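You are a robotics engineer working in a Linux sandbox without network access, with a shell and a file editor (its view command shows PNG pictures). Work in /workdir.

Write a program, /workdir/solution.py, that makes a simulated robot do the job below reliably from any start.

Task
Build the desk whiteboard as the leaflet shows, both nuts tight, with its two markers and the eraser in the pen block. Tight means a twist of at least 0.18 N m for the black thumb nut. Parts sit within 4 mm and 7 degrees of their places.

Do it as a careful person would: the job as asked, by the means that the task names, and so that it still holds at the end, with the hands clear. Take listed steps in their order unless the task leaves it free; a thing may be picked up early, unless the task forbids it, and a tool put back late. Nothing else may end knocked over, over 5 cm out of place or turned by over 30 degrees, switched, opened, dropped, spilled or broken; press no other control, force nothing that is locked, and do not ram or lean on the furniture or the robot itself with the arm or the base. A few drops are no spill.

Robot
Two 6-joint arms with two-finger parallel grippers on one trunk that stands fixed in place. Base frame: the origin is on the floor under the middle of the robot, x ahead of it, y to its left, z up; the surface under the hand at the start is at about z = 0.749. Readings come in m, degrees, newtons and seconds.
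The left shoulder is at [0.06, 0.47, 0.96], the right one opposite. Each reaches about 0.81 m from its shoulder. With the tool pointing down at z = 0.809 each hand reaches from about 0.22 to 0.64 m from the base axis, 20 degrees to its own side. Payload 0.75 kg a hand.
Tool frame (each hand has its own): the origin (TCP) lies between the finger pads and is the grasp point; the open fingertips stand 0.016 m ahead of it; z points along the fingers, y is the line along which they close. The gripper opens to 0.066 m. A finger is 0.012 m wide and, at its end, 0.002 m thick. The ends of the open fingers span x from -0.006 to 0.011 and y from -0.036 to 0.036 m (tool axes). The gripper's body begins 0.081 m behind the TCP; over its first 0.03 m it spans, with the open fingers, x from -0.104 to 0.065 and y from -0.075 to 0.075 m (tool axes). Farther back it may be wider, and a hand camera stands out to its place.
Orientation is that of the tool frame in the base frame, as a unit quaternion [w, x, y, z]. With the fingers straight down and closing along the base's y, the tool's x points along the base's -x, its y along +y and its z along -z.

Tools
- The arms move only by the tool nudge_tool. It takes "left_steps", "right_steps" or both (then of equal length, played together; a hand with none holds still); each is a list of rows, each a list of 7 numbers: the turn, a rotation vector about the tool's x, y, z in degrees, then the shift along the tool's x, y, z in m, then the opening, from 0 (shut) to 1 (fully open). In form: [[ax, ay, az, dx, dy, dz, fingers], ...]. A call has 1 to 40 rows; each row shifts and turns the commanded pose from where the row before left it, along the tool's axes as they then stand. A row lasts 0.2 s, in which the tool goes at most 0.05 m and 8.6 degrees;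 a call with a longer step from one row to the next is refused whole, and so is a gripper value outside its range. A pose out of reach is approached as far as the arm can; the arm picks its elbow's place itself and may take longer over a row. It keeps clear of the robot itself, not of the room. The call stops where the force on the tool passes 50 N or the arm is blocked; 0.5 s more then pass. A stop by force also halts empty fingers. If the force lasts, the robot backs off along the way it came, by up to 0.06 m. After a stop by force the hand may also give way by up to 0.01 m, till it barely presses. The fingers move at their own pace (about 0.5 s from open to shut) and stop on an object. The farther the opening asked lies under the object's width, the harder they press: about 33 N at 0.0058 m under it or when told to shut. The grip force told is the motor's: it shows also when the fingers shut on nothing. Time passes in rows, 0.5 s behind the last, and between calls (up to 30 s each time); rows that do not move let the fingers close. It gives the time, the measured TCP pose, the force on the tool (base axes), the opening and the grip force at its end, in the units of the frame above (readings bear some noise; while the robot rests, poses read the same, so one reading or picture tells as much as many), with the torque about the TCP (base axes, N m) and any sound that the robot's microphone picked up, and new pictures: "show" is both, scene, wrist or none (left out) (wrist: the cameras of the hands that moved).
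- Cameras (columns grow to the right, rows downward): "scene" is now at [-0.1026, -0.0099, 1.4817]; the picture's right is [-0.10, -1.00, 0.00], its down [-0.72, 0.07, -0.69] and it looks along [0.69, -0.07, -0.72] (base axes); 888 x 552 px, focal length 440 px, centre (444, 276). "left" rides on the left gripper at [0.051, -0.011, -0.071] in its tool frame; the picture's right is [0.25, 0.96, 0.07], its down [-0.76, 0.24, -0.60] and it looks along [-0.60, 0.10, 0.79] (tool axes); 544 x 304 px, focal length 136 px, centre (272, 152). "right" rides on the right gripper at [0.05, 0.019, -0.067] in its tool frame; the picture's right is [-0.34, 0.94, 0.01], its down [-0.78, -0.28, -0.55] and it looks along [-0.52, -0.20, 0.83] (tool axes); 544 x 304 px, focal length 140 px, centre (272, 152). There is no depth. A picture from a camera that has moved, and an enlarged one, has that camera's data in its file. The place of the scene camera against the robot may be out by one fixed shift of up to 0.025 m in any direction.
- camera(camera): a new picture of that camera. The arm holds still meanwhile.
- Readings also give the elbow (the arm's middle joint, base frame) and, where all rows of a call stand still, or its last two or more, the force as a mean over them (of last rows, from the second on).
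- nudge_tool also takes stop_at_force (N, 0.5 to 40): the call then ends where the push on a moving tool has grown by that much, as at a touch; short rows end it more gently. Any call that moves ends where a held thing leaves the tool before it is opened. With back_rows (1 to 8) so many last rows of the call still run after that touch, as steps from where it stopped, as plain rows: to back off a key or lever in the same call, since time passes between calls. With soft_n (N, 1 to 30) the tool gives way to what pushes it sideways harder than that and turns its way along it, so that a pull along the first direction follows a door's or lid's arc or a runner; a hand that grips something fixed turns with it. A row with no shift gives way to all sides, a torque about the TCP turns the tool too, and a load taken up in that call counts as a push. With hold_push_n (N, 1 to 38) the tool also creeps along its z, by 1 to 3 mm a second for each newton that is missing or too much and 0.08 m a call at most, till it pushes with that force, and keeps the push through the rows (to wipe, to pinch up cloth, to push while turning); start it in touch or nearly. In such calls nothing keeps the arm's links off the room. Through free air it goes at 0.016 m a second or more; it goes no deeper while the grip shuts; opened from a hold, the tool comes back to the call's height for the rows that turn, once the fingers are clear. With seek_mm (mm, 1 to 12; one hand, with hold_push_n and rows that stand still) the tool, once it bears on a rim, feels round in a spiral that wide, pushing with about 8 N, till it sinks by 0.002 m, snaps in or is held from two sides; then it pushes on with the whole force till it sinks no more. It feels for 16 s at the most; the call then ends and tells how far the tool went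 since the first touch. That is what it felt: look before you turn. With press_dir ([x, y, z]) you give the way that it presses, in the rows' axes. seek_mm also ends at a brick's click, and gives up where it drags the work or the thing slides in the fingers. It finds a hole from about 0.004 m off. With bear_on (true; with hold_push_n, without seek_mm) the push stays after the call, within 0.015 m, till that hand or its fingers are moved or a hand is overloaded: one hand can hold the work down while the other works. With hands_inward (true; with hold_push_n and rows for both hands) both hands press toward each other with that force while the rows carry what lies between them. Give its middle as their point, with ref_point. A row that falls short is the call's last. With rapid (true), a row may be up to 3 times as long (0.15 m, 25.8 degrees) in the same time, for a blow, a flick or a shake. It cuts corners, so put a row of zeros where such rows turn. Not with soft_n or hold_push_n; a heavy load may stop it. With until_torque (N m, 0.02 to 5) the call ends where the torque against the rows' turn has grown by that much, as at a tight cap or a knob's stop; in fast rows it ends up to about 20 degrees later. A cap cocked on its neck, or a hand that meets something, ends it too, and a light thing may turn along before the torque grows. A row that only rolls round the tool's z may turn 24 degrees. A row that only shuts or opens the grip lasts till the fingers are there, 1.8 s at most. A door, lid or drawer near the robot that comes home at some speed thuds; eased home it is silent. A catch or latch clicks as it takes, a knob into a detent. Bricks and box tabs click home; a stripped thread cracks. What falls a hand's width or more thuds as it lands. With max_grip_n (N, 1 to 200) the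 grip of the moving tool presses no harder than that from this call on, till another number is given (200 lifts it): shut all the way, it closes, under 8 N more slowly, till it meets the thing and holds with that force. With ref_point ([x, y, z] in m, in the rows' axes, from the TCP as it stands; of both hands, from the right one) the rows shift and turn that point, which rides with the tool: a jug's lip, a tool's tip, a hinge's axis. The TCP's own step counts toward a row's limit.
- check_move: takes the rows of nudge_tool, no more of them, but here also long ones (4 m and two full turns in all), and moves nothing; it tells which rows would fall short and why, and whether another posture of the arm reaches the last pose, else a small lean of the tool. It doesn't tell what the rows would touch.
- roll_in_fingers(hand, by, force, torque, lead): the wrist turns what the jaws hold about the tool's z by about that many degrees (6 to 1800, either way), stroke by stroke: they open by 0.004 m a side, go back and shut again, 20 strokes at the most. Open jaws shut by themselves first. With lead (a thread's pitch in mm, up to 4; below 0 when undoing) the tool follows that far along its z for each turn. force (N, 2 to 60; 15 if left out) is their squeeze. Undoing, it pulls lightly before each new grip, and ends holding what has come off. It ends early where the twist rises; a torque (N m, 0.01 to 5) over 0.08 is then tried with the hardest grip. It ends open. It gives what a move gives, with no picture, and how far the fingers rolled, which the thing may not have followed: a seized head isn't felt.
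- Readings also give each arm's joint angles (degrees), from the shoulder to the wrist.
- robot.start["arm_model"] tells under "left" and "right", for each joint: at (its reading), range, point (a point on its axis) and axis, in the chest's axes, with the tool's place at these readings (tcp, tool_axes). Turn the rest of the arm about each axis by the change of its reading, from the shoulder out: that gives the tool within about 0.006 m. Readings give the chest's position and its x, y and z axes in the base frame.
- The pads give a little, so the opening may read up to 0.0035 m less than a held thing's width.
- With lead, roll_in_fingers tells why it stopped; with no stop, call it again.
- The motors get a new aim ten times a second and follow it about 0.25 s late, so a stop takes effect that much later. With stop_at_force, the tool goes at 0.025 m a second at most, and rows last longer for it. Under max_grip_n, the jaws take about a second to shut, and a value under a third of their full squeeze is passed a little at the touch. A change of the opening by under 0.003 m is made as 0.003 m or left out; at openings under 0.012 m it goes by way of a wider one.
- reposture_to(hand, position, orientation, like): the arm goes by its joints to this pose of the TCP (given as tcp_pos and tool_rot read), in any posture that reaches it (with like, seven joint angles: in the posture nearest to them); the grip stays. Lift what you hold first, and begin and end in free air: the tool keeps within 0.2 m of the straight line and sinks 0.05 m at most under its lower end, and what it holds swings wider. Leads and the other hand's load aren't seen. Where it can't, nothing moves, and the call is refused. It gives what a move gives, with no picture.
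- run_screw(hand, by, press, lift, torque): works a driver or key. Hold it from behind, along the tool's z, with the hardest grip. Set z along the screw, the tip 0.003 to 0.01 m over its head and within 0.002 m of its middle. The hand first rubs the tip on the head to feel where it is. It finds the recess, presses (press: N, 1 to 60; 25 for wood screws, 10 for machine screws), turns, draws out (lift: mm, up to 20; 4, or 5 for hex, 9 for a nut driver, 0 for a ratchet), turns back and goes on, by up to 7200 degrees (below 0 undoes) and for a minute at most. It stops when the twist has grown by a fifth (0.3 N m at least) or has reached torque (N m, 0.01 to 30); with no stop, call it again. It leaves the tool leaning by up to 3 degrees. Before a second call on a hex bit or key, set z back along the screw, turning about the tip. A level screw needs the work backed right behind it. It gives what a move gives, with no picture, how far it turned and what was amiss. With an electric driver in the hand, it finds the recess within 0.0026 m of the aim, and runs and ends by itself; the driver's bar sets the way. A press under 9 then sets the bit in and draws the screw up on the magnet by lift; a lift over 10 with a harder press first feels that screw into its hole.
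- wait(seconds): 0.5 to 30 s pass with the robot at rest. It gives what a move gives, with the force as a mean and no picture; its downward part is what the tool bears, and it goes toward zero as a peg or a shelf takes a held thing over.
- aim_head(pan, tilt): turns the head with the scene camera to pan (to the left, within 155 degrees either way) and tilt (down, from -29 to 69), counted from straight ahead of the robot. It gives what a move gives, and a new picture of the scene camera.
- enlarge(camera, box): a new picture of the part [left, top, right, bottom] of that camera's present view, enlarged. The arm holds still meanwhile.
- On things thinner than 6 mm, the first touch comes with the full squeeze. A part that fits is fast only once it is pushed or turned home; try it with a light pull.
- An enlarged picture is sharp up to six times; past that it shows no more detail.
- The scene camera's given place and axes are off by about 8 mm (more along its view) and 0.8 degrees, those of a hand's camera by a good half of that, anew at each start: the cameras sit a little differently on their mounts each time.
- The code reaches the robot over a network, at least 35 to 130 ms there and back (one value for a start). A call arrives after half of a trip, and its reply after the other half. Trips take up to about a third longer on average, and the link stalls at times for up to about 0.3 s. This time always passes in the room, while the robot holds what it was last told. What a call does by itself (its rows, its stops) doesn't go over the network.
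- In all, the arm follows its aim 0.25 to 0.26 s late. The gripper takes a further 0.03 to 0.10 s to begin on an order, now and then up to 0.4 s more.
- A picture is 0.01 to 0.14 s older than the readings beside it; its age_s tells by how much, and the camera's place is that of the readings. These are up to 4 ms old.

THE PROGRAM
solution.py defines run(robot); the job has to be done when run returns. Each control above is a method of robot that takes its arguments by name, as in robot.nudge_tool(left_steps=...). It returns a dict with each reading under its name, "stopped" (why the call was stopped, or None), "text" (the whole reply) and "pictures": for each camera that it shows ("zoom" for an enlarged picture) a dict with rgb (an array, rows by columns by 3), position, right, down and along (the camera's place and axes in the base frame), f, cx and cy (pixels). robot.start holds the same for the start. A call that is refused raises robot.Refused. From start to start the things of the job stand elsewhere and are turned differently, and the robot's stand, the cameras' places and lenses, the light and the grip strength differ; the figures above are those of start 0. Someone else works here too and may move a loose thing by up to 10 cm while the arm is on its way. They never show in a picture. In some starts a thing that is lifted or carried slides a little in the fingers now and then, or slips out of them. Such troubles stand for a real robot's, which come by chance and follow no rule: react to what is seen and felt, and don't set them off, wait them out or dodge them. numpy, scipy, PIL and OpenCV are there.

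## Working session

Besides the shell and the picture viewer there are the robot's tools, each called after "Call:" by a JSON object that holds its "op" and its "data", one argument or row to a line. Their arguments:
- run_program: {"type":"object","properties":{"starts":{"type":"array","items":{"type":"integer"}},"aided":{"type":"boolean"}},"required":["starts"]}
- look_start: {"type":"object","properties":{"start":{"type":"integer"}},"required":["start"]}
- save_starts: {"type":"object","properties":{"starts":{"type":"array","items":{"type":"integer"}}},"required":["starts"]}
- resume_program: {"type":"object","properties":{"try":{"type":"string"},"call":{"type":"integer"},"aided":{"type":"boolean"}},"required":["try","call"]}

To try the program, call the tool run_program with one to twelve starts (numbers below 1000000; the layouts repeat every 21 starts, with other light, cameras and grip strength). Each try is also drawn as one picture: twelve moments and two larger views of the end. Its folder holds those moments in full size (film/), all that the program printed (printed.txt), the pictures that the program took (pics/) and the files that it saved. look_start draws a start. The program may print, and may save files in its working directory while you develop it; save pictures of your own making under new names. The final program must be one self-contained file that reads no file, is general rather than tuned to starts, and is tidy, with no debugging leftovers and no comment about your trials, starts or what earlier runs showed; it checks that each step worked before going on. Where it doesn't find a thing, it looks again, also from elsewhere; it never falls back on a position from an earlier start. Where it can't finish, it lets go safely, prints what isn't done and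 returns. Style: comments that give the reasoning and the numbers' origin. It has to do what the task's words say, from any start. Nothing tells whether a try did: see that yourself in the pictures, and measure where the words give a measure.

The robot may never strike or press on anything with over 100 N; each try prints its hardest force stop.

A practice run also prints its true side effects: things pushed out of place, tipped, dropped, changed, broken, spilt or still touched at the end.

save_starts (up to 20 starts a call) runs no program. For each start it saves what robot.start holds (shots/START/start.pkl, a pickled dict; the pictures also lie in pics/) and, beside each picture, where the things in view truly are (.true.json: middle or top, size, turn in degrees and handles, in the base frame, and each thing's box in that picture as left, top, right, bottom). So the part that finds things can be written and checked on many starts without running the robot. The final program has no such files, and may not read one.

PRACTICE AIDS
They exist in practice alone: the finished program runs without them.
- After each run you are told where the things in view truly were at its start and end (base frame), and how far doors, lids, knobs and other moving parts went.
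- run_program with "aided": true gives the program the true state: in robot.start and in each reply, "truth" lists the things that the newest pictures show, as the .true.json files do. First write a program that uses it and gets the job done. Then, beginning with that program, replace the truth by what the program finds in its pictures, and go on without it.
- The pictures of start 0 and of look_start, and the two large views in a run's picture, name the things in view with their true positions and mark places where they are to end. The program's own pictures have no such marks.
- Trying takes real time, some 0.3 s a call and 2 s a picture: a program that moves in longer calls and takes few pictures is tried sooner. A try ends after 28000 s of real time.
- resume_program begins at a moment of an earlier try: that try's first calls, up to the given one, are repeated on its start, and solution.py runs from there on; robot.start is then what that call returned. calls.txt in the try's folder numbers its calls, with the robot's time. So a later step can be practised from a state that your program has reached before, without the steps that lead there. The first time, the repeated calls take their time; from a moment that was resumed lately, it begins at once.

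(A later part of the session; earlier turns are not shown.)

```bash
cd /workdir && cat src/c_kit.py src/d_kinematics.py
```

```text
# ----------------------------------------------------------------------------
# The kit, measured from enlarged pictures. All parts share one scale, a few
# percent off these figures, which is measured anew on the board. Each part's
# frame lies as in the finished whiteboard: origin in the middle of its
# underside, x away from the robot, y to the left, z up. The foot's frame, with
# z = 0 on the framing board, is the one that places are given in.
# ----------------------------------------------------------------------------
PLATE, SOCKET_TOP, FRAME_X, POST_Y, STUD_Y = 16.0, 42.0, 35.0, 120.0, 123.0
POST_BODY, POST_LENGTH, SPAN = 195.4, 218.4, 232.4
RAIL, CORK, PANEL, BAR = 14.0, 35.0, 105.0, 12.0
PIN_X, PIN_Y, PIN_TOP = -36.0, 88.0, 34.0
BLOCK, PEG, BOARD = 28.0, 9.0, 9.0
HOLE_YS, POCKET_Y = (56.0, 16.0), -39.3
POST_TOP = PLATE + POST_BODY
SIDES = (1, -1)


def foot_shape(shape):
    shape.box(0, 0, 0, PLATE, 130, 300, 3.7)
    for side in SIDES:
        shape.box(FRAME_X, side * POST_Y, PLATE, SOCKET_TOP, 29, 29)
        shape.opening(FRAME_X, side * POST_Y, SOCKET_TOP, 21.5, 21.5)
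        shape.rod(PIN_X, side * PIN_Y, PLATE, PIN_TOP - 1.6, 4)


def board_shape(shape):
    shape.box(-60, 0, -BOARD, 0, 320, 760, 1.7)
    for x in (40, -40):                                 # holders of the posts
        shape.box(x, 350, 0, 26, 31.3, 31.3)
        shape.opening(x, 350, 26, 22, 22)
    for x in (-120, -185):                              # holders of the markers
        shape.box(x, 350, 0, 28, 30, 30)
        shape.ring(x, 350, 28, 7.9)
    for x in (10, -130):                                # bearers under the rails and the bar
        shape.box(x, 240, 0, 10, 9.6, 140)
    for x, y, side in itertools.product((20, -140), (-270, -335), SIDES):
        shape.box(x, y + side * 8.5, 0, 13.5, 24, 10)   # slots of the cork and the panel
    shape.box(-188, -170, 0, 14, 23.5, 83.5)            # holder of the sign


def post_shape(shape):
    # The groove faces -y. It is 7 wide and opens to 10.2 at the top.
    def section(half):
        return [(9, -9), (9, 9), (-9, 9), (-9, -9), (-half, -9), (-half, -3), (half, -3), (half, -9)]

    shape.outline(section(5.1), POST_BODY)
    shape.outline(section(3.5), 0)
    for x, y in section(3.5):
        shape.edge((x, y, 0), (x, y, POST_BODY - 2))
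    shape.solid(0, 3, 0, POST_BODY, 18, 12)
    for side in SIDES:
        shape.solid(side * 6.25, -6, 0, POST_BODY - 1, 5.5, 6)
    shape.rod(0, STUD_Y - POST_Y, POST_BODY, POST_LENGTH - 1.2, 3, rings=(0,))
    shape.ring(0, STUD_Y - POST_Y, POST_LENGTH, 2)


def rail_shape(shape):
    shape.box(0, 0, 0, RAIL, RAIL, 220.8)
    for side in SIDES:
        shape.box(0, side * (SPAN + 220.8) / 4, 0, RAIL, 5.9, (SPAN - 220.8) / 2)


def cork_shape(shape):
    shape.box(0, 0, 0, CORK, 6, SPAN)


def panel_shape(shape):
    shape.box(0, 0, 0, PANEL, 6, SPAN)


def bar_shape(shape):
    shape.box(0, 0, 0, BAR, 20, 272)
    for y, side, z in itertools.product((30, STUD_Y), SIDES, (0, BAR)):
        shape.ring(0, side * y, z, 4.5)


def sign_shape(shape):
    shape.box(0, 0, PEG, 36, 12.3, 90.2, 1.6)
    for side in SIDES:
        shape.rod(0, side * 30, 0, PEG, 3, rings=(0,))


def nut_shape(shape):
    shape.rod(0, 0, 3, 15, 13)
    shape.rod(0, 0, 0, 3, 8, rings=(0,))
    for z in (0, 15):
        shape.ring(0, 0, z, 3.25)


def block_shape(shape):
    shape.box(0, 0, 0, BLOCK, 36, 200)
    for side, z in itertools.product(SIDES, (0, BLOCK)):
        shape.ring(0, side * PIN_Y, z, 4.7)
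    for y in HOLE_YS:
        shape.ring(0, y, BLOCK, 7.1)
    shape.opening(0, POCKET_Y, BLOCK, 30.4, 63)


def marker_shape(shape):
    shape.rod(0, 0, 0, 68, 6.45, rings=(0,))
    shape.rod(0, 0, 68, 112, 6.9)


def eraser_shape(shape):
    shape.box(0, 0, 7, 32, 25.6, 59.6, 1.9)
    shape.box(0, 0, 0, 7, 25.4, 58.6)


def made(recipe, scale):
    shape = Shape(scale)
    recipe(shape)
    return shape.done()


class Part(Body):
    def __init__(self, name, recipe, scale, parent=None):
        super().__init__(name, made(recipe, scale), None, parent)
        self.recipe, self.found, self.built = recipe, False, False


# ----------------------------------------------------------------------------
# The arms: waist, shoulder, elbow and a wrist whose three axes meet. Lengths
# and ranges are those of robot.start["arm_model"].
# ----------------------------------------------------------------------------
UPPER, FORE, WRIST, CRANK = 305.85, 300.0, 199.7, 11.227 * DEG
LOW = np.array([-175, -104, 2, -175, -105, -175]) * DEG
HIGH = np.array([175, 70, 178, 175, 126, 175]) * DEG
LEVER = np.array([700, 700, 500, 200, 260, 150.0])     # mm that the hand and its load move per radian


def about(axis, angles):
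    c, s = np.cos(angles), np.sin(angles)
    R = np.zeros(c.shape + (3, 3))
    i, j = (axis + 1) % 3, (axis + 2) % 3
    R[..., axis, axis] = 1
    R[..., i, i] = R[..., j, j] = c
    R[..., j, i], R[..., i, j] = s, -s
    return R


def links(root, q):
    """Poses of upper arm, forearm, its rolling end, wrist and tool, for one or many postures."""
    waist = root[:3, :3] @ about(2, q[..., 0])
    upper = waist @ about(1, q[..., 1])
    fore = waist @ about(1, q[..., 1] + q[..., 2])
    rolled = fore @ about(2, q[..., 3])
    bent = rolled @ about(1, q[..., 4])
    elbow = root[:3, 3] + upper @ (UPPER * ry(CRANK)[:, 2])
    wrist = elbow + FORE * fore[..., 2]
    return [poses(root[:3, 3], upper), poses(elbow, fore), poses(wrist, rolled), poses(wrist, bent),
            poses(wrist + WRIST * bent[..., 2], bent @ about(2, q[..., 5]))]


def forward(root, q):
    return links(root, q)[-1]


def joint_twists(root, q):
    """Column j: the tool's twist per radian of joint j."""
    upper, fore, rolled, bent, tool = links(root, q)
    axes = np.array([root[:3, 2], upper[:3, 1], fore[:3, 1], rolled[:3, 2], bent[:3, 1], tool[:3, 2]])
    points = np.array([T[:3, 3] for T in (upper, upper, fore, rolled, bent, tool)])
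    return np.vstack([np.cross(axes, tool[:3, 3] - points).T, axes.T])


def backward(root, T, flip):
    """Joint angles for one or many tool poses, with the wrist bent one way (flip 1) or the other (-1)."""
    T = inverse(root) @ T
    w = T[..., :3, 3] - WRIST * T[..., :3, 2]
    cosine = np.clip(((w * w).sum(-1) - UPPER ** 2 - FORE ** 2) / (2 * UPPER * FORE), -1, 1)
    elbow = np.arccos(cosine)
    lean = np.arctan2(np.hypot(w[..., 0], w[..., 1]), w[..., 2])
    lean -= np.arctan2(FORE * np.sin(elbow), UPPER + FORE * cosine)
    waist = np.arctan2(w[..., 1], w[..., 0])
    M = np.swapaxes(about(2, waist) @ about(1, lean + elbow), -1, -2) @ T[..., :3, :3]
    return np.stack([waist, lean - CRANK, elbow + CRANK, np.arctan2(flip * M[..., 1, 2], flip * M[..., 0, 2]),
                     flip * np.arccos(np.clip(M[..., 2, 2], -1, 1)),
                     np.arctan2(flip * M[..., 2, 1], -flip * M[..., 2, 0])], -1)


def reach(q):
    """How far the wrist is out from the waist's axis."""
    return UPPER * np.sin(q[..., 1] + CRANK) + FORE * np.sin(q[..., 1] + q[..., 2])


def slack(q):
    """Degrees to spare before a joint's end, a straight elbow or a wrist over the waist."""
    spare = np.minimum(q - LOW, HIGH - q).min(-1) / DEG
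    return np.minimum(spare, np.minimum((q[..., 2] - CRANK) / DEG - 10, (reach(q) - 90) / 5))


def ease(q):
    """The same, for postures to work in: there the wrist may not be straight either."""
    return np.minimum(slack(q), np.abs(q[..., 4]) / DEG - 8)


# ----------------------------------------------------------------------------
# Room. Everything is a set of boxes (middles, axes, half sizes).
# ----------------------------------------------------------------------------
def spans(*rows):
    """Boxes (middle, half sizes) from rows of x0, x1, y0, y1, z0, z1."""
    low, high = np.array(rows, float)[:, ::2], np.array(rows, float)[:, 1::2]
    return np.hstack([(low + high) / 2, np.abs(high - low) / 2])


def grown(hulls, by):
    return hulls + np.array([0, 0, 0, by, by, by])


# The gripper, measured from pictures and checked against the figures of the task.
PALM = spans((-21, 21, -77, 77, -100, -73), (-37, 31, -30, 30, -140, -84), (-115, -37, -25, 25, -140, -94),
             (38, 68, -32, 32, -94, -62), (18, 42, -22, 22, -105, -78))
FINGER = ((-6, 10, 0, 4.5, 8, 16), (-10, 12, 0.5, 10, -4, 8), (-16, 16, 2, 18.5, -22, -4),
          (-20, 19, 4, 24, -36, -22), (-27, 27, 5, 27, -75, -36))
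PAD = np.array([2.5, 0, 12])       # the fingers taper: they pinch with this patch at their tips
ARM_HULLS = [spans((-35, 80, -40, 40, -20, 330)), spans((-35, 35, -40, 40, -30, 200)),
             spans((-32, 32, -60, 60, -100, 25)), spans((-32, 32, -32, 32, 0, 65))]
FINGERS = {side: spans(*[(x0, x1, side * y0, side * y1, z0, z1) for x0, x1, y0, y1, z0, z1 in FINGER])
           for side in SIDES}


def fingers(gap):
    return np.vstack([FINGERS[side] + [0, side * gap / 2, 0, 0, 0, 0] for side in SIDES])


def placed(T, hulls):
    R = np.broadcast_to(T[..., None, :3, :3], T.shape[:-2] + (len(hulls), 3, 3))
    return T[..., None, :3, 3] + hulls[:, :3] @ np.swapaxes(T[..., :3, :3], -1, -2), R, hulls[:, 3:]


def joined(sets):
    return tuple(np.concatenate([s[k] for s in sets], axis) for k, axis in enumerate((-2, -3, -2)))


def boxes_of(bodies):
    return joined([placed(b.T, b.shape.hulls) for b in bodies])


def hand_boxes(tool, gap, more=0.0):
    # The far parts of the hand and arm are known less well than the fingertips, so they count as bigger.
    half = np.asarray(gap)[..., None] / 2 * tool[..., :3, 1]
    return joined([placed(shifted(tool, side * half), grown(FINGERS[side], more)) for side in SIDES]
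                  + [placed(tool, grown(PALM, 2 + more))])


def arm_boxes(root, q, gap, load=None, more=0.0):
    *frames, tool = links(root, q)
    sets = [placed(T, grown(hulls, 8 + more)) for T, hulls in zip(frames[1:], ARM_HULLS[1:])]
    sets.append(hand_boxes(tool, gap, more))
    if load:
        sets.append(placed(tool @ load.local, load.shape.hulls))
    return joined(sets)


def box_gaps(a, b):
    """Distances of pairs of boxes along the axis that parts them best (below 0: they overlap)."""
    (ca, Ra, ha), (cb, Rb, hb) = a, b
    R = np.swapaxes(Ra, 1, 2) @ Rb
    t = np.einsum("nji,nj->ni", Ra, cb - ca)
    A = np.abs(R)
    gap = np.full(len(t), -np.inf)
    for faces in (np.abs(t) - ha - np.einsum("nik,nk->ni", A, hb),
                  np.abs(np.einsum("nik,ni->nk", R, t)) - hb - np.einsum("nik,ni->nk", A, ha)):
        gap = np.maximum(gap, np.linalg.norm(np.maximum(faces, 0), axis=1) + np.minimum(faces.max(1), 0))
    i, j = [1, 2, 0], [2, 0, 1]
    edges = (np.abs(t[:, j, None] * R[:, i] - t[:, i, None] * R[:, j]) - ha[:, i, None] * A[:, j]
             - ha[:, j, None] * A[:, i] - hb[:, None, i] * A[:, :, j] - hb[:, None, j] * A[:, :, i])
    sine = np.sqrt(np.maximum(1 - R * R, 1e-9))
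    return np.maximum(gap, np.where(sine > 0.02, edges / sine, -np.inf).max((1, 2)))


def clearance(moving, fixed, enough=30.0):
    """For each of the n sets of moving boxes, its distance from the fixed ones, up to enough."""
    middles, axes, halves = moving
    middles, axes = middles.reshape(-1, len(halves), 3), axes.reshape(-1, len(halves), 3, 3)
    radius = np.linalg.norm(halves, axis=1)
    result = np.full(len(middles), float(enough))
    turn = fixed[1].transpose(1, 0, 2).reshape(3, -1).astype(np.float32)
    origin = np.einsum("mji,mj->mi", fixed[1], fixed[0]).astype(np.float32)
    for first in range(0, len(middles), 100):
        chunk = middles[first:first + 100].astype(np.float32)
        out = np.abs((chunk @ turn).reshape(chunk.shape[:2] + (-1, 3)) - origin) - fixed[2].astype(np.float32)
        np.maximum(out, 0, out=out)
        n, k, m = np.nonzero(np.einsum("nkmi,nkmi->nkm", out, out) < ((radius + enough) ** 2)[:, None])
        n += first
        if len(n):
            np.minimum.at(result, n, box_gaps((middles[n, k], axes[n, k], halves[k]), [part[m] for part in fixed]))
    return result


def own_room(q, load=None):
    """Distance of the gripper's body and its load from the arm's own forearm and upper arm."""
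    upper, fore, rolled, _, tool = links(np.eye(4), q)
    room = 30.0
    for frame, hulls in ((upper, ARM_HULLS[0]), (fore, ARM_HULLS[1]), (rolled, grown(ARM_HULLS[2], -12))):
        T = inverse(frame) @ tool
        sets = [placed(T, PALM[[0, 2, 3]])] + ([placed(T @ load.local, grown(load.shape.hulls, 8))] if load else [])
        room = np.minimum(room, clearance(joined(sets), placed(np.eye(4), hulls)))
    return room


def surroundings(scale):
    """Keep-out boxes in the foot's frame: desk, leaning leaflet, desk things behind and left, cabinet."""
    return spans((-600, 900, -900, 1200, -200, -BOARD * scale), (135, 500, -150, 360, -10, 25),
                 (150, 500, -150, 360, 0, 70), (175, 500, -150, 360, 0, 140), (215, 500, -150, 360, 0, 280),
                 (260, 600, -900, 1200, 0, 170), (-300, 600, 440, 1200, -10, 30), (-250, 600, -1200, -510, -10, 130),
                 (470, 600, -1200, 1200, 0, 900))


# The robot's own deck, the turrets of the arms and the mast of the head (base frame).
TRUNK = spans((-300, 182, -650, 650, 740, 838), (-40, 150, 385, 555, 830, 990), (-40, 150, -555, -385, 830, 990),
              (-300, 0, -120, 120, 830, 1600))


def route(start, goal, free, tries=400):
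    """Joint-space corners from start to goal, or None; free(a, b) tells whether a straight leg is clear."""
    if free(start, goal):
        return [start, goal]
    trees = [([start], [0]), ([goal], [0])]

    def nearest(tree, q):
        return int(np.argmin((((np.array(tree[0]) - q) * LEVER) ** 2).sum(1)))

    def branch(tree, k):
        return [tree[0][k]] + (branch(tree, tree[1][k]) if k else [])

    for n in range(tries):
        this, other = trees[n % 2], trees[1 - n % 2]
        # The clutter is on the desk, so aim mostly at postures with the shoulder drawn back and up.
        aim = start + RANDOM.uniform(-0.1, 1.1) * (goal - start)
        aim += RANDOM.normal(size=6) * np.array([15, 10, 15, 25, 20, 25]) * DEG * (0.5 + n / 100)
        aim[1] -= RANDOM.uniform(0, 45) * DEG
        k = nearest(this, np.clip(aim, LOW + 0.1, HIGH - 0.1))
        step = np.clip(aim, LOW + 0.1, HIGH - 0.1) - this[0][k]
        q = this[0][k] + step * min(1, RANDOM.uniform(60, 400) / norm(step * LEVER))
        if ease(q) < 5 or not free(this[0][k], q):
            continue
        this[0].append(q)
        this[1].append(k)
        j = nearest(other, q)
        if free(q, other[0][j]):
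            path = branch(this, len(this[0]) - 1)[::-1] + branch(other, j)
            path = path[::-1] if n % 2 else path
            short = [0]
            while short[-1] < len(path) - 1:
                short.append(next(k for k in range(len(path) - 1, short[-1], -1)
                                  if k == short[-1] + 1 or free(path[short[-1]], path[k])))
            return [path[k] for k in short]
    return None
```

```bash
cd /workdir && cat src/e_arm.py src/f_cell.py
```

```text
OPEN = 66.0
# Friction holds each joint this far behind its command, and the shoulder sags by about
# 0.45 degrees at 450 mm of reach (both from command against reading, over many moves).
BAND = np.array([0.14, 0.68, 0.33, 0.2, 0.15, 0.18]) * DEG
SAG = np.array([0, 0.001, 0, 0, 0, 0]) * DEG


class Setback(Exception):
    """A step did not work; the caller may try it another way."""


class Arm:
    """One arm: its command, its readings and where its hand truly is."""

    def __init__(self, robot, name):
        self.robot, self.name = robot, name
        self.side = 1 if name == "left" else -1
        self.nominal = pose((60, 470 * self.side, 960))
        self.base = self.root = self.nominal      # calibrated shoulder; the same, trimmed for the place at hand
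        self.zero = np.zeros(6)                   # true joint angles less the read ones
        self.aim = self.from_readings(robot.start["arm_model"][name]["at"])
        self.wish, self.drive, self.bias = self.aim, np.zeros(6), np.zeros(6)
        self.opening, self.load, self.lost_track = OPEN, None, False
        self.hand = Body(name + " hand")
        self.note(robot.start)
        data = robot.start["pictures"][name]
        self.mount = inverse(forward(self.nominal, self.aim)) @ camera_pose(data)
        self.camera = Camera(name, data, self.mount, self.hand)

    @property
    def q(self):
        return self.read + self.zero

    @property
    def planned(self):
        return self.wish + self.zero

    @property
    def flip(self):
        return 1 if self.planned[4] > 0 else -1

    def from_readings(self, angles):
        return np.array(angles)[[0, 1, 3, 4, 5, 6]] * np.array([-self.side, 1, 1, -self.side, 1, -self.side]) * DEG

    def to_readings(self, q):
        angles = q / DEG * np.array([-self.side, 1, 1, -self.side, 1, -self.side])
        return np.insert(angles, 2, 0).tolist()

    def note(self, reply):
        # Joints read to 0.1 degrees (1 mm at the hand), the tool's place to 0.1 mm: use both.
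        q = self.from_readings(reply[self.name + "_joint angles"])
        w, x, y, z = reply[self.name + "_tool_rot"]
        told = pose(1000 * np.array(reply[self.name + "_tcp_pos"]), Rotation.from_quat([x, y, z, w]).as_matrix())
        J, weight = joint_twists(self.nominal, q), 1 / np.r_[[0.1] * 3, [0.06 * DEG] * 3] ** 2
        miss = twist_between(forward(self.nominal, q), told)
        self.read = q + np.linalg.solve((J.T * weight) @ J + np.eye(6) / (0.04 * DEG) ** 2, J.T @ (weight * miss))
        self.gap = 1000 * reply[self.name + "_finger_gap"]
        self.force = np.array(reply[self.name + "_ft_force"])
        self.torque = np.array(reply[self.name + "_ft_torque"])
        self.place_hand()

    def place_hand(self):
        self.hand.T = forward(self.root, self.q)

    def trim(self):
        """Take over a hand pose that pictures have corrected, for the moves close by."""
        self.root = self.hand.T @ inverse(forward(self.root, self.q)) @ self.root

    def posture(self, T):
        return backward(self.root, T, self.flip)

    def send(self, aims, **options):
        """One row of nudge_tool for each aim, or more where a step is too long for one."""
        steps, last = [], self.aim
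        for aim in aims:
            step = twist_between(forward(self.nominal, last), forward(self.nominal, aim))
            n = 1 + int(max(norm(step[:3]) / 49, norm(step[3:]) / (8.4 * DEG)))
            steps += [last + (aim - last) * (k + 1) / n for k in range(n)]
            last = aim
        for first in range(0, len(steps), 40):
            path = forward(self.nominal, np.array([self.aim] + steps[first:first + 40]))
            rows = [np.r_[rotation_vector(S[:3, :3]) / DEG, S[:3, 3] / 1000, self.opening / OPEN].tolist()
                    for S in inverse(path[:-1]) @ path[1:]]
            reply = self.robot.nudge_tool(**{self.name + "_steps": rows}, **options)
            self.aim = steps[first:first + 40][-1]
            self.note(reply)
            if reply["stopped"]:
                # The command now stands somewhere near the hand; only a move to a given pose makes it known again.
                self.aim = self.wish = self.read
                self.lost_track = True
                raise Setback(f"the {self.name} arm was stopped: {reply['stopped']}")

    def aim_for(self, q):
        """The command that brings the joints to q next, against friction and sag."""
        wish = q - self.zero
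        self.drive = np.clip(self.drive + (wish - self.wish) / (0.1 * DEG), -1, 1)
        self.wish = wish
        return wish + BAND * self.drive - SAG * reach(wish) - self.bias

    def follow(self, postures, learn=0.0, **options):
        """Go through these postures, one a row. In free air, learn a share of what is missed at the end."""
        self.send([self.aim_for(q) for q in postures], **options)
        self.learn(learn)

    def learn(self, share):
        self.bias = self.bias + share * np.clip(self.read - self.wish, -1.5 * DEG, 1.5 * DEG)

    def leg(self, a, b, pace):
        """Postures along a straight leg in joint space; pace 1 is a row's limit."""
        t = np.linspace(0, 1, 41)
        T = forward(self.root, a + t[:, None] * (b - a))
        step = twist_between(T[:-1], T[1:])
        rows = np.maximum(np.linalg.norm(step[:, :3], axis=1) / 47, np.linalg.norm(step[:, 3:], axis=1) / (8 * DEG))
        rows = np.r_[0, np.cumsum(np.maximum(rows, np.abs(b - a).max() / 40 / (14 * DEG)))]
        return [a + s * (b - a) for s in np.interp(eased(rows[-1] / pace) * rows[-1], rows, t)]

    def line(self, goal, step=8.0, start=None):
        """Postures along a straight line of the tool, at about so many mm a row."""
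        start = forward(self.root, self.planned) if start is None else start
        way = twist_between(start, goal)
        postures = [self.posture(twisted(start, s * way)) for s in eased((norm(way[:3]) + 200 * norm(way[3:])) / step)]
        if np.abs(np.diff([self.posture(start)] + postures, axis=0)).max() > 25 * DEG:
            raise Setback(f"the {self.name} arm can't follow a straight line here")
        return postures

    def arrive(self, goal, onward, good, tries=5):
        """Come to rest at a pose, as if on the way onward from there, till good() holds.

        A short correction only makes the joints stick and jump. So each of them is drawn back a
        little and brought in the same way again, which repeats to about 0.6 mm."""
        q = self.posture(goal)
        run = q - self.posture(shifted(goal, -onward))
        run = np.copysign(np.maximum(np.abs(run), 0.22 * DEG), run)
        for n in range(tries):
            self.follow([q - k * run for k in (0.7, 1, 1, 0.55, 0.2, 0)], 1 / (n + 1.15))
            self.robot.say("    arrive", tw(goal, self.hand.T), "bias", self.bias / DEG)  #DEV
            if good():
                return True
        return False

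    def reposture(self, q):
        aim = self.aim_for(q)
        T = forward(self.nominal, aim)
        x, y, z, w = Rotation.from_matrix(T[:3, :3]).as_quat().tolist()
        self.note(self.robot.reposture_to(hand=self.name, position=(T[:3, 3] / 1000).tolist(),
                                          orientation=[w, x, y, z], like=self.to_readings(aim)))
        self.aim, self.lost_track = aim, False

    def travel(self, corners, pace):
        # Rows leave the posture to the arm, which may choose another one where the wrist passes
        # straight (the two rolls then share an axis). That stretch is made by the joints.
        rows = []
        for a, b in zip(corners, corners[1:]):
            if a[4] * b[4] < 0:
                before, after = (a + np.clip((k * np.sign(a[4]) * 12 * DEG - a[4]) / (b[4] - a[4]), 0, 1) * (b - a)
                                 for k in SIDES)
                self.follow(rows + self.leg(a, before, pace))
                self.reposture(after)
                rows, a = [], after
            rows += self.leg(a, b, pace)
        self.follow(rows, 0.3)

    def grip(self, opening, **options):
        self.opening = float(np.clip(opening, 0, OPEN))
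        self.send([self.aim] * 2, **options)


def eased(rows):
    """Shares of a way for about that many rows at full speed, with a soft start and end."""
    n = int(math.ceil(rows + 1.2))
    speed = np.minimum(1, np.minimum(np.arange(n) + 1, n - np.arange(n)) / 2.5)
    return np.cumsum(speed) / speed.sum()


# ----------------------------------------------------------------------------
# The cell: arms, cameras and parts in one model. All that rests on the desk,
# and the scene camera too, is placed against the foot; the calibration says
# where that is for the arms.
# ----------------------------------------------------------------------------
class Calibration:
    """Foot pose, scale and each arm's errors, from where the cameras saw themselves against the foot."""

    # Per arm: the joints' zeros, the camera on its bracket and the shoulder's place.
    ARM = np.r_[np.array([1.2, 0.5, 0.4, 3, 1.5, 3]) * DEG, [4] * 3, [0.4 * DEG] * 3, [1.5] * 3]
    # Foot place, yaw and scale come first; the task gives the desk's height to 1 cm.
    DOUBT = np.r_[300, 300, 10, 0.5, 0.05, ARM, ARM]
    UNMODELLED = spread(0.45, 0.13)

    def __init__(self, cell):
        self.cell, self.sights = cell, []
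        self.told_eye = cell.eye.T
        self.begin = np.r_[cell.foot.T[:2, 3], 749 + BOARD, heading(cell.foot.T), 0.97, np.zeros(30)]
        self.x = self.begin.copy()
        self.solve()

    def of_arm(self, x, arm):
        part = x[5:20] if arm.side > 0 else x[20:]
        return part[:6], twisted(arm.mount, part[6:12]), shifted(arm.nominal, part[12:])

    def misses(self, x, sights):
        def in_room(T):
            return pose(x[:3], rz(x[3])) @ poses(T[..., :3, 3] * x[4], T[..., :3, :3])

        out = np.zeros((len(sights) + 1, 6))
        out[-1] = twist_between(in_room(self.unscaled(self.cell.eye.T)), self.told_eye)
        for arm in self.cell.arms:
            own = [k for k, sight in enumerate(sights) if sight[0] is arm]
            if own:
                zero, mount, base = self.of_arm(x, arm)
                seen = in_room(np.array([sights[k][2] for k in own])) @ inverse(mount)
                out[own] = twist_between(seen, forward(base, np.array([sights[k][1] for k in own]) + zero))
        return out

    def slopes(self, sights):
        here = self.misses(self.x, sights)
        steps = 1e-4 * self.DOUBT
        return here, np.stack([self.misses(self.x + step, sights) - here for step in np.diag(steps)], -1) / steps

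    def unscaled(self, T):
        local = inverse(self.cell.foot.T) @ T
        return pose(local[:3, 3] / self.cell.scale, local[:3, :3])

    def sight(self, arm, cov):
        return arm, arm.read, self.unscaled(arm.camera.T), np.linalg.inv(cov + self.UNMODELLED)

    def solve(self):
        # The scene camera's told place: 8 mm and 0.8 degrees off, and shifted by up to 25 mm.
        weights = np.array([s[3] for s in self.sights] + [np.linalg.inv(spread(15, 0.8))])
        for n in range(7):
            miss, J = self.slopes(self.sights)
            # A picture that was matched wrongly must not count: weigh down what stays far off.
            size = np.einsum("ni,nij,nj->n", miss, weights, miss)
            W = weights / (1 + size / (20 * 10 ** max(0, 4 - n)))[:, None, None]
            self.cov = np.linalg.inv(np.einsum("nia,nib->ab", J, W @ J) + np.diag(self.DOUBT ** -2.0))
            self.x -= self.cov @ (np.einsum("nia,nij,nj->a", J, W, miss) + (self.x - self.begin) / self.DOUBT ** 2)
        self.cell.foot.T = pose(self.x[:3], rz(self.x[3]))
        self.cell.rescale(self.x[4])
        for arm in self.cell.arms:
            arm.zero, arm.camera.local, arm.base = self.of_arm(self.x.copy(), arm)
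            arm.root = arm.base
            arm.place_hand()

    def doubt(self, arm):
        """Covariance of that hand's pose against the foot."""
        J = self.slopes([self.sight(arm, 0)])[1][0]
        return J @ self.cov @ J.T + self.UNMODELLED


def block_of(hulls):
    shape = Shape()
    shape.boxes = np.column_stack([hulls, np.zeros(len(hulls))])
    return shape.done()


class Cell:
    LINK_SHAPES = [block_of(hulls) for hulls in ARM_HULLS]

    def __init__(self, robot):
        self.robot, self.scale = robot, 0.97
        self.arms = [Arm(robot, "left"), Arm(robot, "right")]
        self.foot = Part("foot", foot_shape, self.scale)
        self.board = Part("framing board", board_shape, self.scale, self.foot)
        data = robot.start["pictures"]["scene"]
        self.eye = Camera("scene", data, camera_pose(data), self.foot)
        self.parts, self.calibration = [], None

    def other(self, arm):
        return self.arms[arm is self.arms[0]]

    def things(self):
        return [self.foot, self.board] + [p for p in self.parts if p.found]

    def resting(self):
        return [b for b in self.things() if self.foot in b.chain()]

    def rescale(self, scale):
        for body in self.parts + [self.eye]:
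            if body.parent is self.foot:
                body.local = pose(body.local[:3, 3] * scale / self.scale, body.local[:3, :3])
        for body in self.parts + [self.foot, self.board]:
            body.shape = made(body.recipe, scale)
        self.scale = scale

    def spot(self, x, y, z):
        return apply(self.foot.T, self.scale * np.array([x, y, z], float))

    # Seeing.

    def occluders(self):
        robot = []
        for arm in self.arms:
            *frames, tool = links(arm.root, arm.q)
            robot += [Body("link", shape, T, margin=4) for shape, T in zip(self.LINK_SHAPES, frames)]
            robot.append(Body("hand", block_of(np.vstack([fingers(arm.gap), PALM])), None, arm.hand, 0.5))
        return self.things() + robot

    def snap(self, camera, points=None, most=6.0, border=12):
        """A picture, enlarged at most so many times, that just takes in these points."""
        lens = camera.lens
        if points is not None:
            uv = np.clip(lens.project(np.reshape(points, (-1, 3)))[0], 0, lens.size)
            zoom = min(most, (lens.size / (np.ptp(uv, axis=0) + 2 * border)).min())
            if zoom > 1.15:
                half = lens.size / zoom / 2
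                middle = np.clip((uv.min(0) + uv.max(0)) / 2, half, lens.size - half)
                reply = self.robot.enlarge(camera=camera.name, box=np.r_[middle - half, middle + half].tolist())
                return Picture(reply["pictures"]["zoom"], camera)
        return Picture(self.robot.camera(camera=camera.name)["pictures"][camera.name], camera)

    def sight(self, arm, wide=None):
        """Find the hand against the things on the desk, and let the calibration learn from it."""
        doubt = 2 * self.calibration.doubt(arm) + spread(1, 0.3)
        pictures, things, others = [wide or self.snap(arm.camera)], self.resting(), self.occluders()
        fit = Fit(pictures, things, others, {arm.hand: doubt}, tries=60 if doubt[0, 0] > 30 else 12, spacing=6)
        if fit.support()[1] > 60:
            points = np.vstack([p.points for p in fit.probes])
            nearest = np.argsort(np.linalg.norm(points - arm.camera.T[:3, 3], axis=1))[:len(points) // 2]
            pictures.append(self.snap(arm.camera, np.median(points[nearest], axis=0), 1.8))
            fit = Fit(pictures, things, others, {arm.hand: spread(2, 0.5)}, tries=4, spacing=7)
            good = fit.support()[0] > 0.52
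            self.robot.fitlog("sight", fit, pictures, str(twist_between(forward(arm.root, arm.q), arm.hand.T) * [1, 1, 1, 57, 57, 57]))  #DEV
            if good:
                self.calibration.sights.append(self.calibration.sight(arm, 4 * fit.cov))
                self.calibration.solve()
                return pictures
        arm.place_hand()
        return None

    def survey(self, priors, views, tries=10):
        """Measure the bodies in priors in new pictures, and the hands that see or hold them as well."""
        pictures, others = [self.snap(*view) for view in views], self.occluders()
        involved = {node for body in [*priors, *(p.camera for p in pictures)] for node in body.chain()}
        arms = [arm for arm in self.arms if arm.hand in involved]
        anchors = [b for b in self.resting() if b not in priors]
        hands = {}
        for arm in arms:
            own = [p for p in pictures if p.camera is arm.camera]
            fit = Fit(own, anchors, others, {arm.hand: spread(0.7, 0.2)}, tries=3, rounds=2, spacing=12)
            hands[arm.hand] = fit.cov + spread(0.25, 0.05)
        fit = Fit(pictures, list(priors), others, {**priors, **hands}, tries=tries, spacing=7)
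        self.robot.fitlog("survey " + self.robot.tag, Fit(pictures, self.things(), others, {}, tries=1), pictures, " ".join("%s %.2f %d" % (b.name, *fit.support(b)) for b in priors) + "".join(" trim" + str(tw(forward(a.base, a.q), a.hand.T)) for a in arms))  #DEV
        for arm in arms:
            arm.trim()
        return fit

    # Moving.

    def obstacles(self, arm=None, without=()):
        """All that stands in an arm's way; with arm None, the other arm is left out."""
        sets = [boxes_of([b for b in self.resting() if b not in without]),
                placed(self.foot.T, surroundings(self.scale)), placed(np.eye(4), TRUNK)]
        if arm:
            other = self.other(arm)
            sets.append(arm_boxes(other.root, other.q, other.gap, other.load if other.load not in without else None, 4))
        return joined(sets)

    def go(self, arm, goal, margin=28.0, pace=0.85):
        """Free travel to a posture. Close to its ends the way may be as narrow as they are."""
        arm.root = arm.base
        arm.place_hand()
        if arm.lost_track:
            arm.reposture(arm.q)
        start, fixed = arm.planned, self.obstacles(arm)
        gap = arm.gap if arm.load else max(arm.gap, arm.opening)

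        def room(q):
            return clearance(arm_boxes(arm.root, q, gap, arm.load), fixed, margin + 1)

        ends = np.array([start, goal])
        narrow = np.minimum(room(ends), margin) * 0.9 - 0.5
        least = min(0, slack(ends).min() - 1)

        def free(a, b):
            q = a + np.linspace(0, 1, int(np.abs(b - a) @ LEVER / 22) + 2)[:, None] * (b - a)
            away = np.linalg.norm((q[:, None] - ends) * LEVER, axis=2)
            need = np.minimum(margin, (narrow + 0.15 * away).min(1))
            return (slack(q).min() >= least and (room(q[::4]) >= need[::4]).all() and (room(q) >= need).all()
                    and own_room(q, arm.load).min() > 0)

        corners = route(start, goal, free)
        if corners is None:
            raise Setback(f"the {arm.name} arm has no free way")
        arm.bias = arm.bias * math.exp(-norm((goal - start) * LEVER) / 400)
        arm.travel(corners, pace * (0.7 if arm.load else 1))

    def park(self, arm):
        # Out to its side, where it hides nothing from the scene camera and leaves the desk to the other arm.
        q = np.array([12 * arm.side, -20, 100, 0, 75, 0]) * DEG
        if arm.flip < 0:
            q[3:5] = math.copysign(150 * DEG, arm.planned[3]), -q[4]
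        q[5] = np.clip(arm.planned[5], -2.5, 2.5)
        if norm((q - arm.planned) * LEVER) > 60:
            self.go(arm, q)

    def viewpoints(self, arm, targets, distances, margin, count=400):
        """Random postures from which the hand's camera looks down on one of the targets."""
        target = np.reshape(targets, (-1, 3))[RANDOM.integers(np.size(targets) // 3, size=count)]
        R = (about(2, RANDOM.uniform(-math.pi, math.pi, count)) @ about(1, RANDOM.uniform(95, 180, count) * DEG)
             @ about(2, RANDOM.uniform(-math.pi, math.pi, count)))
        # The fingers fill the bottom of the picture, so the target is put a little over its middle.
        sight = R @ arm.mount[:3, :3] @ unit(np.array([0, -0.3, 1]))
        T = poses(target - RANDOM.uniform(*distances, (count, 1)) * sight - R @ arm.mount[:3, 3], R)
        q = np.vstack([backward(arm.base, T[sight[:, 2] < -0.6], flip) for flip in SIDES])
        q = q[ease(q) > 5]
        q = q[own_room(q) > 5]
        return q[clearance(arm_boxes(arm.base, q, OPEN, arm.load), self.obstacles(arm), margin + 1) > margin]

    def tour(self, arm, each_view):
        """Look at the board from postures that differ widely, till the arm's errors are known."""
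        targets = [self.spot(x, arm.side * y, 0) for x in (-110, -50, 10) for y in (-20, 80, 180, 260)]
        been, good = [], 0
        for _ in range(18):
            margin = 35 + 45 / (1 + good) ** 2
            q = self.viewpoints(arm, targets, (170, 280), margin, 900)
            way = np.abs(q - arm.planned).max(1) + 0.5 * (q[:, 4] * arm.flip < 0)
            news = np.linalg.norm((q[:, None] - np.array(been)) * [2, 2, 1.5, 0.8, 1, 0.6], axis=2).min(1) if been else 0
            been.append(q[np.argmax(np.minimum(news, 2.2) - 0.5 * way)])
            self.go(arm, been[-1], margin - 5)
            pictures = self.sight(arm)
            if pictures:
                good += 1
                each_view(pictures)
            if good == 10:
                return self.park(arm)
        raise Setback(f"the {arm.name} hand's camera does not make out the board")
```

```bash
cd /workdir && cat src/g_plan.py src/h_jobs.py
```

```text
# ----------------------------------------------------------------------------
# Choosing grips. The frame stands at the edge of the arms' reach, so the hands
# have to lean, and a part can often not be built in with the grip (or the arm)
# that takes it up. It then changes hands in the air.
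# ----------------------------------------------------------------------------
STANDOFF = 42.0       # a hand comes and leaves along its fingers over this way; the tips then clear any part
HOVER = 30.0          # a part is brought this high over where it goes in, and measured there
HANDS_APART = 14.0
ROOMY, SNUG = 15.0, 9.0       # how much wider than a part the fingers are to take it, and to let it go
# Tool axes for closing along a part's x, y or z, before it is leant about that line.
CLOSING = {"x": rz(90 * DEG) @ ry(math.pi), "y": ry(math.pi), "z": rx(90 * DEG) @ ry(90 * DEG)}


def back(T, by=STANDOFF):
    return shifted(T, -by * T[..., :3, 2])


def up(T, by):
    return shifted(T, by * EZ)


class Grips:
    """The ways to hold a part: tool poses in its frame (turns x grips), with widths and costs."""

    def __init__(self, part):
        scale, rows = part.shape.scale, []
        for closing, width, point, cost in GRIP_POINTS[part.recipe]:
            for lean, roll in itertools.product(range(0, 360, 15), (0, math.pi)):
                T = pose(scale * np.array(point), CLOSING[closing] @ ry(lean * DEG) @ rz(roll)) @ pose(-PAD)
                rows.append((T, scale * width, cost))
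        T, self.width, self.cost = (np.array(column) for column in zip(*rows))
        self.turns = np.array([turned_about(np.eye(4), part.shape.middle * EZ, R) for R in TURNS[part.recipe]])
        self.T = self.turns[:, None] @ T


def along_y(closing, width, z, ys, reach, cost=0.0):
    """Grip points along a part; one that is reach off the middle costs 1, as the weight then twists it."""
    return [(closing, width, (0, y, z), cost + (y / reach) ** 2) for y in ys]


GRIP_POINTS = {
    post_shape: [(c, 18, (0, 0, z), ((z - 110) / 60) ** 2) for c in "xy" for z in (45, 80, 110, 140, 175)],
    rail_shape: [p for c in "xz" for p in along_y(c, RAIL, RAIL / 2, (0, 20, 40, 65), 40)],
    cork_shape: along_y("x", 6, CORK - 11, (0, 25, 50, 75, 105), 50) + along_y("z", CORK, CORK / 2, (0, 20, 40, 60), 35),
    panel_shape: along_y("x", 6, PANEL - 11, (0, 25, 50, 75), 35),
    bar_shape: along_y("x", 20, BAR / 2, (0, 15, 45, 70), 35) + along_y("z", BAR, BAR / 2, (0, 15, 45), 35, 1),
    sign_shape: along_y("x", 12.3, 25, (0, 18, 34), 30) + along_y("z", 27, 22.5, (0, 12), 30, 0.5),
    nut_shape: [("y", 26, (0, 0, 9.5), 0)],
    block_shape: along_y("x", 36, 18, (0, 30, -30, 55, -55, 75, -75, 90, -90), 50),
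    marker_shape: [("y", 13.3, (0, 0, z), abs(z - 75) / 30) for z in (50, 78, 98)],
    eraser_shape: (along_y("x", 25.6, 22, (0, 18), 20) + along_y("y", 59.6, 22, (0,), 20, 1)
                   + along_y("z", 32, 16, (0, 18), 20, 0.5)),
}
# The turns that leave a part as good as it was.
ONE_WAY, TWO_WAYS = [np.eye(3)], [np.eye(3), rz(math.pi)]
FOUR_WAYS, ROUND = TWO_WAYS + [rx(math.pi), ry(math.pi)], [rz(k * 15 * DEG) for k in range(24)]
TURNS = {post_shape: ONE_WAY, rail_shape: FOUR_WAYS, cork_shape: FOUR_WAYS, panel_shape: FOUR_WAYS,
         bar_shape: TWO_WAYS, sign_shape: TWO_WAYS, nut_shape: ROUND, block_shape: ONE_WAY,
         marker_shape: ROUND, eraser_shape: TWO_WAYS}


def rate(arm, ways, gaps, fixed, flips=SIDES, least=1.5):
    """Cost (inf: no good) and first posture of each way, which is a few tool poses along one movement."""
    shape, ways = ways.shape[:-3], ways.reshape((-1,) + ways.shape[-3:])
    gaps = np.broadcast_to(gaps, shape).ravel()
    best, first = np.full(len(ways), np.inf), np.zeros((len(ways), 6))
    for flip in flips:
        q = backward(arm.base, ways, flip)
        spare, room = ease(q).min(1), np.full(len(q), least + 12.0)
        swing = np.abs(np.diff(q, axis=1)).max((1, 2))
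        left = np.flatnonzero((spare > 2) & (swing < 50 * DEG))
        for k in range(q.shape[1])[::-1]:
            boxes = arm_boxes(arm.base, q[left, k], gaps[left])
            extra = 0 if k else 8        # free travel ends at the first pose, some millimetres off
            room[left] = np.minimum(room[left], clearance(boxes, fixed, least + 12 + extra) - extra)
            left = left[room[left] > least]
        left = left[np.minimum(own_room(q[left, 0]), own_room(q[left, -1])) > 3]
        cost = 12 / spare[left] + 5 / (room[left] - least + 1) + swing[left] + 0.3 * (flip < 0)
        better = cost < best[left]
        best[left[better]], first[left[better]] = cost[better], q[left[better], 0]
    return best.reshape(shape), first.reshape(shape + (6,))


def best_of(cost):
    return np.unravel_index(np.argmin(cost), cost.shape)


class Plan:
    """What each grip on a part is worth to each arm, for taking it up and for building it in."""

    def __init__(self, cell, job):
        self.cell, self.job, self.part = cell, job, job.part
        self.grips = grips = Grips(job.part)
        self.fixed = cell.obstacles(without=[job.part])
        own = placed(np.eye(4), job.part.shape.hulls)
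        at, off = (clearance(hand_boxes(T, grips.width + ROOMY), own) for T in (grips.T[0], back(grips.T[0])))
        self.cost = np.where((at > 5) & (off > 13), grips.cost, np.inf)
        self.building = {arm: self.cost + self.rate_building(arm, grips.T, grips.width)[0].min(0) for arm in cell.arms}

    def rate_building(self, arm, T, width):
        """Cost, first posture and the height over the seat down to which the hand can stay on the part."""
        job = self.job
        best, first, low = np.full(T.shape[:-2], np.inf), np.zeros(T.shape[:-2] + (6,)), np.zeros(T.shape[:-2])
        for height in np.arange(0, job.slide + 1, 8.0):
            way = [job.seat(h) @ T for h in np.linspace(job.depth + HOVER, height, 3 + int(job.depth / 50))]
            way = np.stack(way[:-1] + [back(T) for T in way[1:]] + [back(way[-1], 15), way[-1]], -3)
            cost, q = job.rate(arm, way, np.minimum(width + SNUG, OPEN), self.fixed)
            better = cost + height / 25 < best
            best[better], first[better], low[better] = cost[better] + height / 25, q[better], height
        return best, first, low

    def rate_taking(self, arm):
        T = self.part.T @ self.grips.T
        way = np.stack([back(T), up(T, self.job.lift), back(T, 15), T], -3)
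        cost, q = rate(arm, way, np.minimum(self.grips.width + ROOMY, OPEN), self.fixed)
        return cost + self.cost, q

    def meeting(self, giver, held, width, worth):
        """The best hand-over from these grips: (cost, which of them, taker's grip, width, both postures)."""
        taker = self.cell.other(giver)
        good = np.flatnonzero(worth < min(worth.min() + 5, np.inf))
        turn, grip = (k.ravel() for k in np.meshgrid(range(len(self.grips.turns)), good))
        T, widths = self.grips.T[turn, grip], self.grips.width[grip]
        apart = clearance(hand_boxes(T, widths + ROOMY), hand_boxes(held, width + ROOMY), 40)
        order = np.argsort(np.where(apart > HANDS_APART, worth[grip] + 40 / np.maximum(apart, 1), np.inf))
        for k in order[:min(6, (apart > HANDS_APART).sum())]:
            found = self.meeting_place(giver, taker, (held, T[k]), (width + ROOMY, widths[k] + ROOMY))
            if found:
                return 4 + worth[grip[k]] + 40 / apart[k] + 0.3 * found[0], T[k], widths[k], found[1:]
        return np.inf, None, None, None

    def meeting_place(self, giver, taker, grips, gaps, count=1200):
        # High over the desk, between the arms, in any attitude.
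        R = Rotation.random(count, RANDOM).as_matrix()
        middle = RANDOM.uniform((360, -80, 1030), (470, 80, 1150), (count, 3))
        H = poses(middle - R @ (grips[0] + grips[1])[:3, 3] / 2, R)
        cost, postures = 0, []
        for arm, G, gap in zip((giver, taker), grips, gaps):
            way = [H @ G, back(H @ G)]
            own, q = rate(arm, np.stack(way if arm is giver else way[::-1], -3), gap, self.fixed, least=25)
            # Turning the forearm over takes time, and a hand that points up hides nothing but strains nothing either.
            cost, postures = cost + own + 0.3 * np.abs(q[:, 3]) + 0.1 * np.abs(q[:, 5]), postures + [q]
            keep = np.isfinite(cost)
            H, cost, postures = H[keep], cost[keep], [q[keep] for q in postures]
        for k in np.argsort(cost)[:8]:
            a, b = (arm_boxes(arm.base, q[k], gap) for arm, q, gap in zip((giver, taker), postures, gaps))
            if clearance(a, b)[0] > HANDS_APART and clearance(placed(H[k], self.part.shape.hulls), self.fixed)[0] > 25:
                return cost[k], postures[0][k], postures[1][k]
        return None

    def onward(self, arm, held, width, patient):
        """A hand-over that leads on from a grip; if patient, also by way of a grip that is then handed back."""
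        found = self.meeting(arm, held, width, self.building[self.cell.other(arm)])
        worth = self.cost + RANDOM.uniform(0, 2, len(self.cost))
        for _ in range(12 if patient and found[0] == np.inf else 0):
            cost, *between = self.meeting(arm, held, width, worth)
            if cost < np.inf:
                cost += self.onward(self.cell.other(arm), *between[:2], False)[0]
            if cost < found[0]:
                found = (cost, *between)
            worth = self.cost + RANDOM.uniform(0, 4, len(self.cost))
        return found

    def first_grip(self, shun):
        """The arm, grip, width and posture to take the part up with; shun(arm, grips) adds to their cost."""
        options, rated = [], []
        for arm in self.cell.arms:
            cost, q = self.rate_taking(arm)
            cost = cost + shun(arm, self.grips.T)
            k = best_of(cost + self.building[arm])
            options.append(((cost + self.building[arm])[k], arm, k, q[k]))
            rated += [(cost[k], arm, k, q[k]) for k in zip(*np.nonzero(np.isfinite(cost)))]
        rated.sort(key=lambda option: option[0])
        for patient in (False, True) if self.job.CHANGES_HANDS else ():
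            least = 6.5 + min(b.min() for b in self.building.values()) + 7 * patient
            for cost, arm, k, q in rated[:4 if patient else 30]:
                if cost + least < min(option[0] for option in options):
                    cost += self.onward(arm, self.grips.T[k], self.grips.width[k[1]], patient)[0]
                    options.append((cost, arm, k, q))
        cost, arm, k, q = min(options, key=lambda option: option[0])
        self.cell.robot.say("  plan", self.part.name, "direct", np.array([o[0] for o in options[:2]]), "take", "%.1f" % (rated + [[np.inf]])[0][0], "build", np.array([b.min() for b in self.building.values()]), "best %.1f" % cost, arm.name, self.grips.T[k][:3, 3], "z", self.grips.T[k][:3, 2], "y", self.grips.T[k][:3, 1])  #DEV
        if cost == np.inf:
            raise Setback(f"no grip on the {self.part.name} leads to its place")
        return arm, self.grips.T[k], self.grips.width[k[1]], q


class Job:
    """How one part is built in. Sizes are nominal; seat(h) is the part's pose h mm over its place."""

    DEPTH = 0.0        # how far it goes in
    SLIDE = 0.0        # how much of that it may slide by itself, where no hand fits any more
    LIFT = 30.0        # how far it is raised straight when it is taken up
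    LEAD_IN = (1.0, 1.0)     # how near, along the foot's x and y, its keys have to come
    PRESS = 8.0        # the command goes this far past the seat; the arm gives about 0.7 N for each mm
    CHANGES_HANDS = True
    KEYS = [(0, 0, 0)]       # the spots of the part that meet their mates first

    def __init__(self, cell, part, mates, place):
        self.cell, self.part, self.mates, self.place = cell, part, mates, place
        self.depth, self.slide, self.lift = cell.scale * self.DEPTH, self.SLIDE, self.LIFT

    def seat(self, height):
        return self.mates[0].T @ pose(self.cell.scale * self.place[:3, 3] + height * EZ, self.place[:3, :3])

    def rate(self, arm, ways, gaps, fixed):
        return rate(arm, ways, gaps, fixed)

    def keys(self, T):
        return apply(T, self.cell.scale * np.array(self.KEYS, float))

    def height(self):
        """How high the part's highest key is over its seat."""
        return (self.keys(self.part.T) - self.keys(self.seat(0)))[:, 2].max()

    def sideways(self):
        """How far its keys are off their way in, as a share of what the lead-ins take."""
        miss = (self.keys(self.part.T) - self.keys(self.seat(self.height()))) @ self.cell.foot.T[:3, :2]
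        return np.linalg.norm(miss / self.LEAD_IN, axis=1).max()

    def loose_mates(self):
        """The parts that take this one, with how far they may have moved since they were last measured."""
        return {m: spread([0.1, 0.1, 0.2], 0.25) if m.recipe is post_shape else spread([0.6, 0.6, 0.3], 0.15)
                for m in self.mates if m is not self.cell.foot}


class PostJob(Job):
    DEPTH, LIFT = SOCKET_TOP - PLATE, 45.0


class SlatJob(Job):
    """Rails, cork and panel run down the grooves of both posts."""

    SLIDE, KEYS = 72.0, [(0, side * SPAN / 2, 0) for side in SIDES]

    def __init__(self, cell, part, mates, place):
        super().__init__(cell, part, mates, place)
        self.depth = cell.scale * (self.DEPTH or POST_TOP - place[2, 3])

    def seat(self, height):
        z = self.cell.scale * (self.place[2, 3] - PLATE) + height
        left, right = (apply(post.T, z * EZ) for post in self.mates)
        across = left - right
        return pose((left + right) / 2, rz(math.atan2(-across[0], across[1])))


class PanelJob(SlatJob):
    SLIDE = 32.0


class BarJob(SlatJob):
    DEPTH, SLIDE, KEYS = POST_LENGTH - POST_BODY, 16.0, [(0, side * STUD_Y, 0) for side in SIDES]


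class SignJob(Job):
    DEPTH, KEYS = PEG, [(0, side * 30, 0) for side in SIDES]


class NutJob(Job):
    DEPTH, CHANGES_HANDS = POST_LENGTH - POST_BODY - BAR, False

    def strokes(self, arm, ways, gaps, fixed):
        """Like rate, and from each of the 24 turns how many steps of 15 degrees the hand can swing clockwise."""
        results = []
        for flip in SIDES:
            cost, q = rate(arm, ways, gaps, fixed, (flip,))
            good = cost < 5
            good = good & np.roll(good, 1, 0) & (np.abs(q - np.roll(q, 1, 0)).max(-1) < 40 * DEG)
            steps = np.cumprod([np.roll(good, k, 0) for k in range(16)], axis=0).sum(0)
            results.append((np.where(steps > 1, 0.3 * cost + 30 / (steps + 0.1), np.inf), q, steps))
        first = results[0][0] <= results[1][0]
        return [np.where(first.T, a.T, b.T).T for a, b in zip(*results)]

    def rate(self, arm, ways, gaps, fixed):
        return self.strokes(arm, ways, gaps, fixed)[:2]


class BlockJob(Job):
    DEPTH, KEYS = PIN_TOP - PLATE, [(0, side * PIN_Y, 0) for side in SIDES]


class MarkerJob(Job):
    DEPTH, LIFT = 22.0, 42.0


class EraserJob(Job):
    DEPTH, KEYS = 10.0, [(0, side * 29, 0) for side in SIDES]


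# The leaflet, step by step: the part, how it goes in, the steps whose parts take it, and its place on them.
STEPS = {
    "left post": ("post", PostJob, ["foot"], pose((FRAME_X, POST_Y, PLATE))),
    "right post": ("post", PostJob, ["foot"], pose((FRAME_X, -POST_Y, PLATE), rz(math.pi))),
    "lower rail": ("rail", SlatJob, ["left post", "right post"], pose(SOCKET_TOP * EZ)),
    "cork": ("cork", SlatJob, ["left post", "right post"], pose((SOCKET_TOP + RAIL) * EZ)),
    "upper rail": ("rail", SlatJob, ["left post", "right post"], pose((SOCKET_TOP + RAIL + CORK) * EZ)),
    "panel": ("panel", PanelJob, ["left post", "right post"], pose((SOCKET_TOP + 2 * RAIL + CORK) * EZ)),
    "bar": ("bar", BarJob, ["left post", "right post"], pose(POST_TOP * EZ)),
    "sign": ("sign", SignJob, ["bar"], pose((BAR - PEG) * EZ)),
    "left nut": ("nut", NutJob, ["left post"], pose((0, STUD_Y - POST_Y, POST_BODY + BAR))),
    "right nut": ("nut", NutJob, ["right post"], pose((0, STUD_Y - POST_Y, POST_BODY + BAR))),
    "block": ("block", BlockJob, ["foot"], pose((PIN_X, 0, PLATE))),
    "eraser": ("eraser", EraserJob, ["block"], pose((0, POCKET_Y, BLOCK - EraserJob.DEPTH))),
    "blue marker": ("blue marker", MarkerJob, ["block"], pose((0, HOLE_YS[0], BLOCK - MarkerJob.DEPTH))),
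    "red marker": ("red marker", MarkerJob, ["block"], pose((0, HOLE_YS[1], BLOCK - MarkerJob.DEPTH))),
}
```

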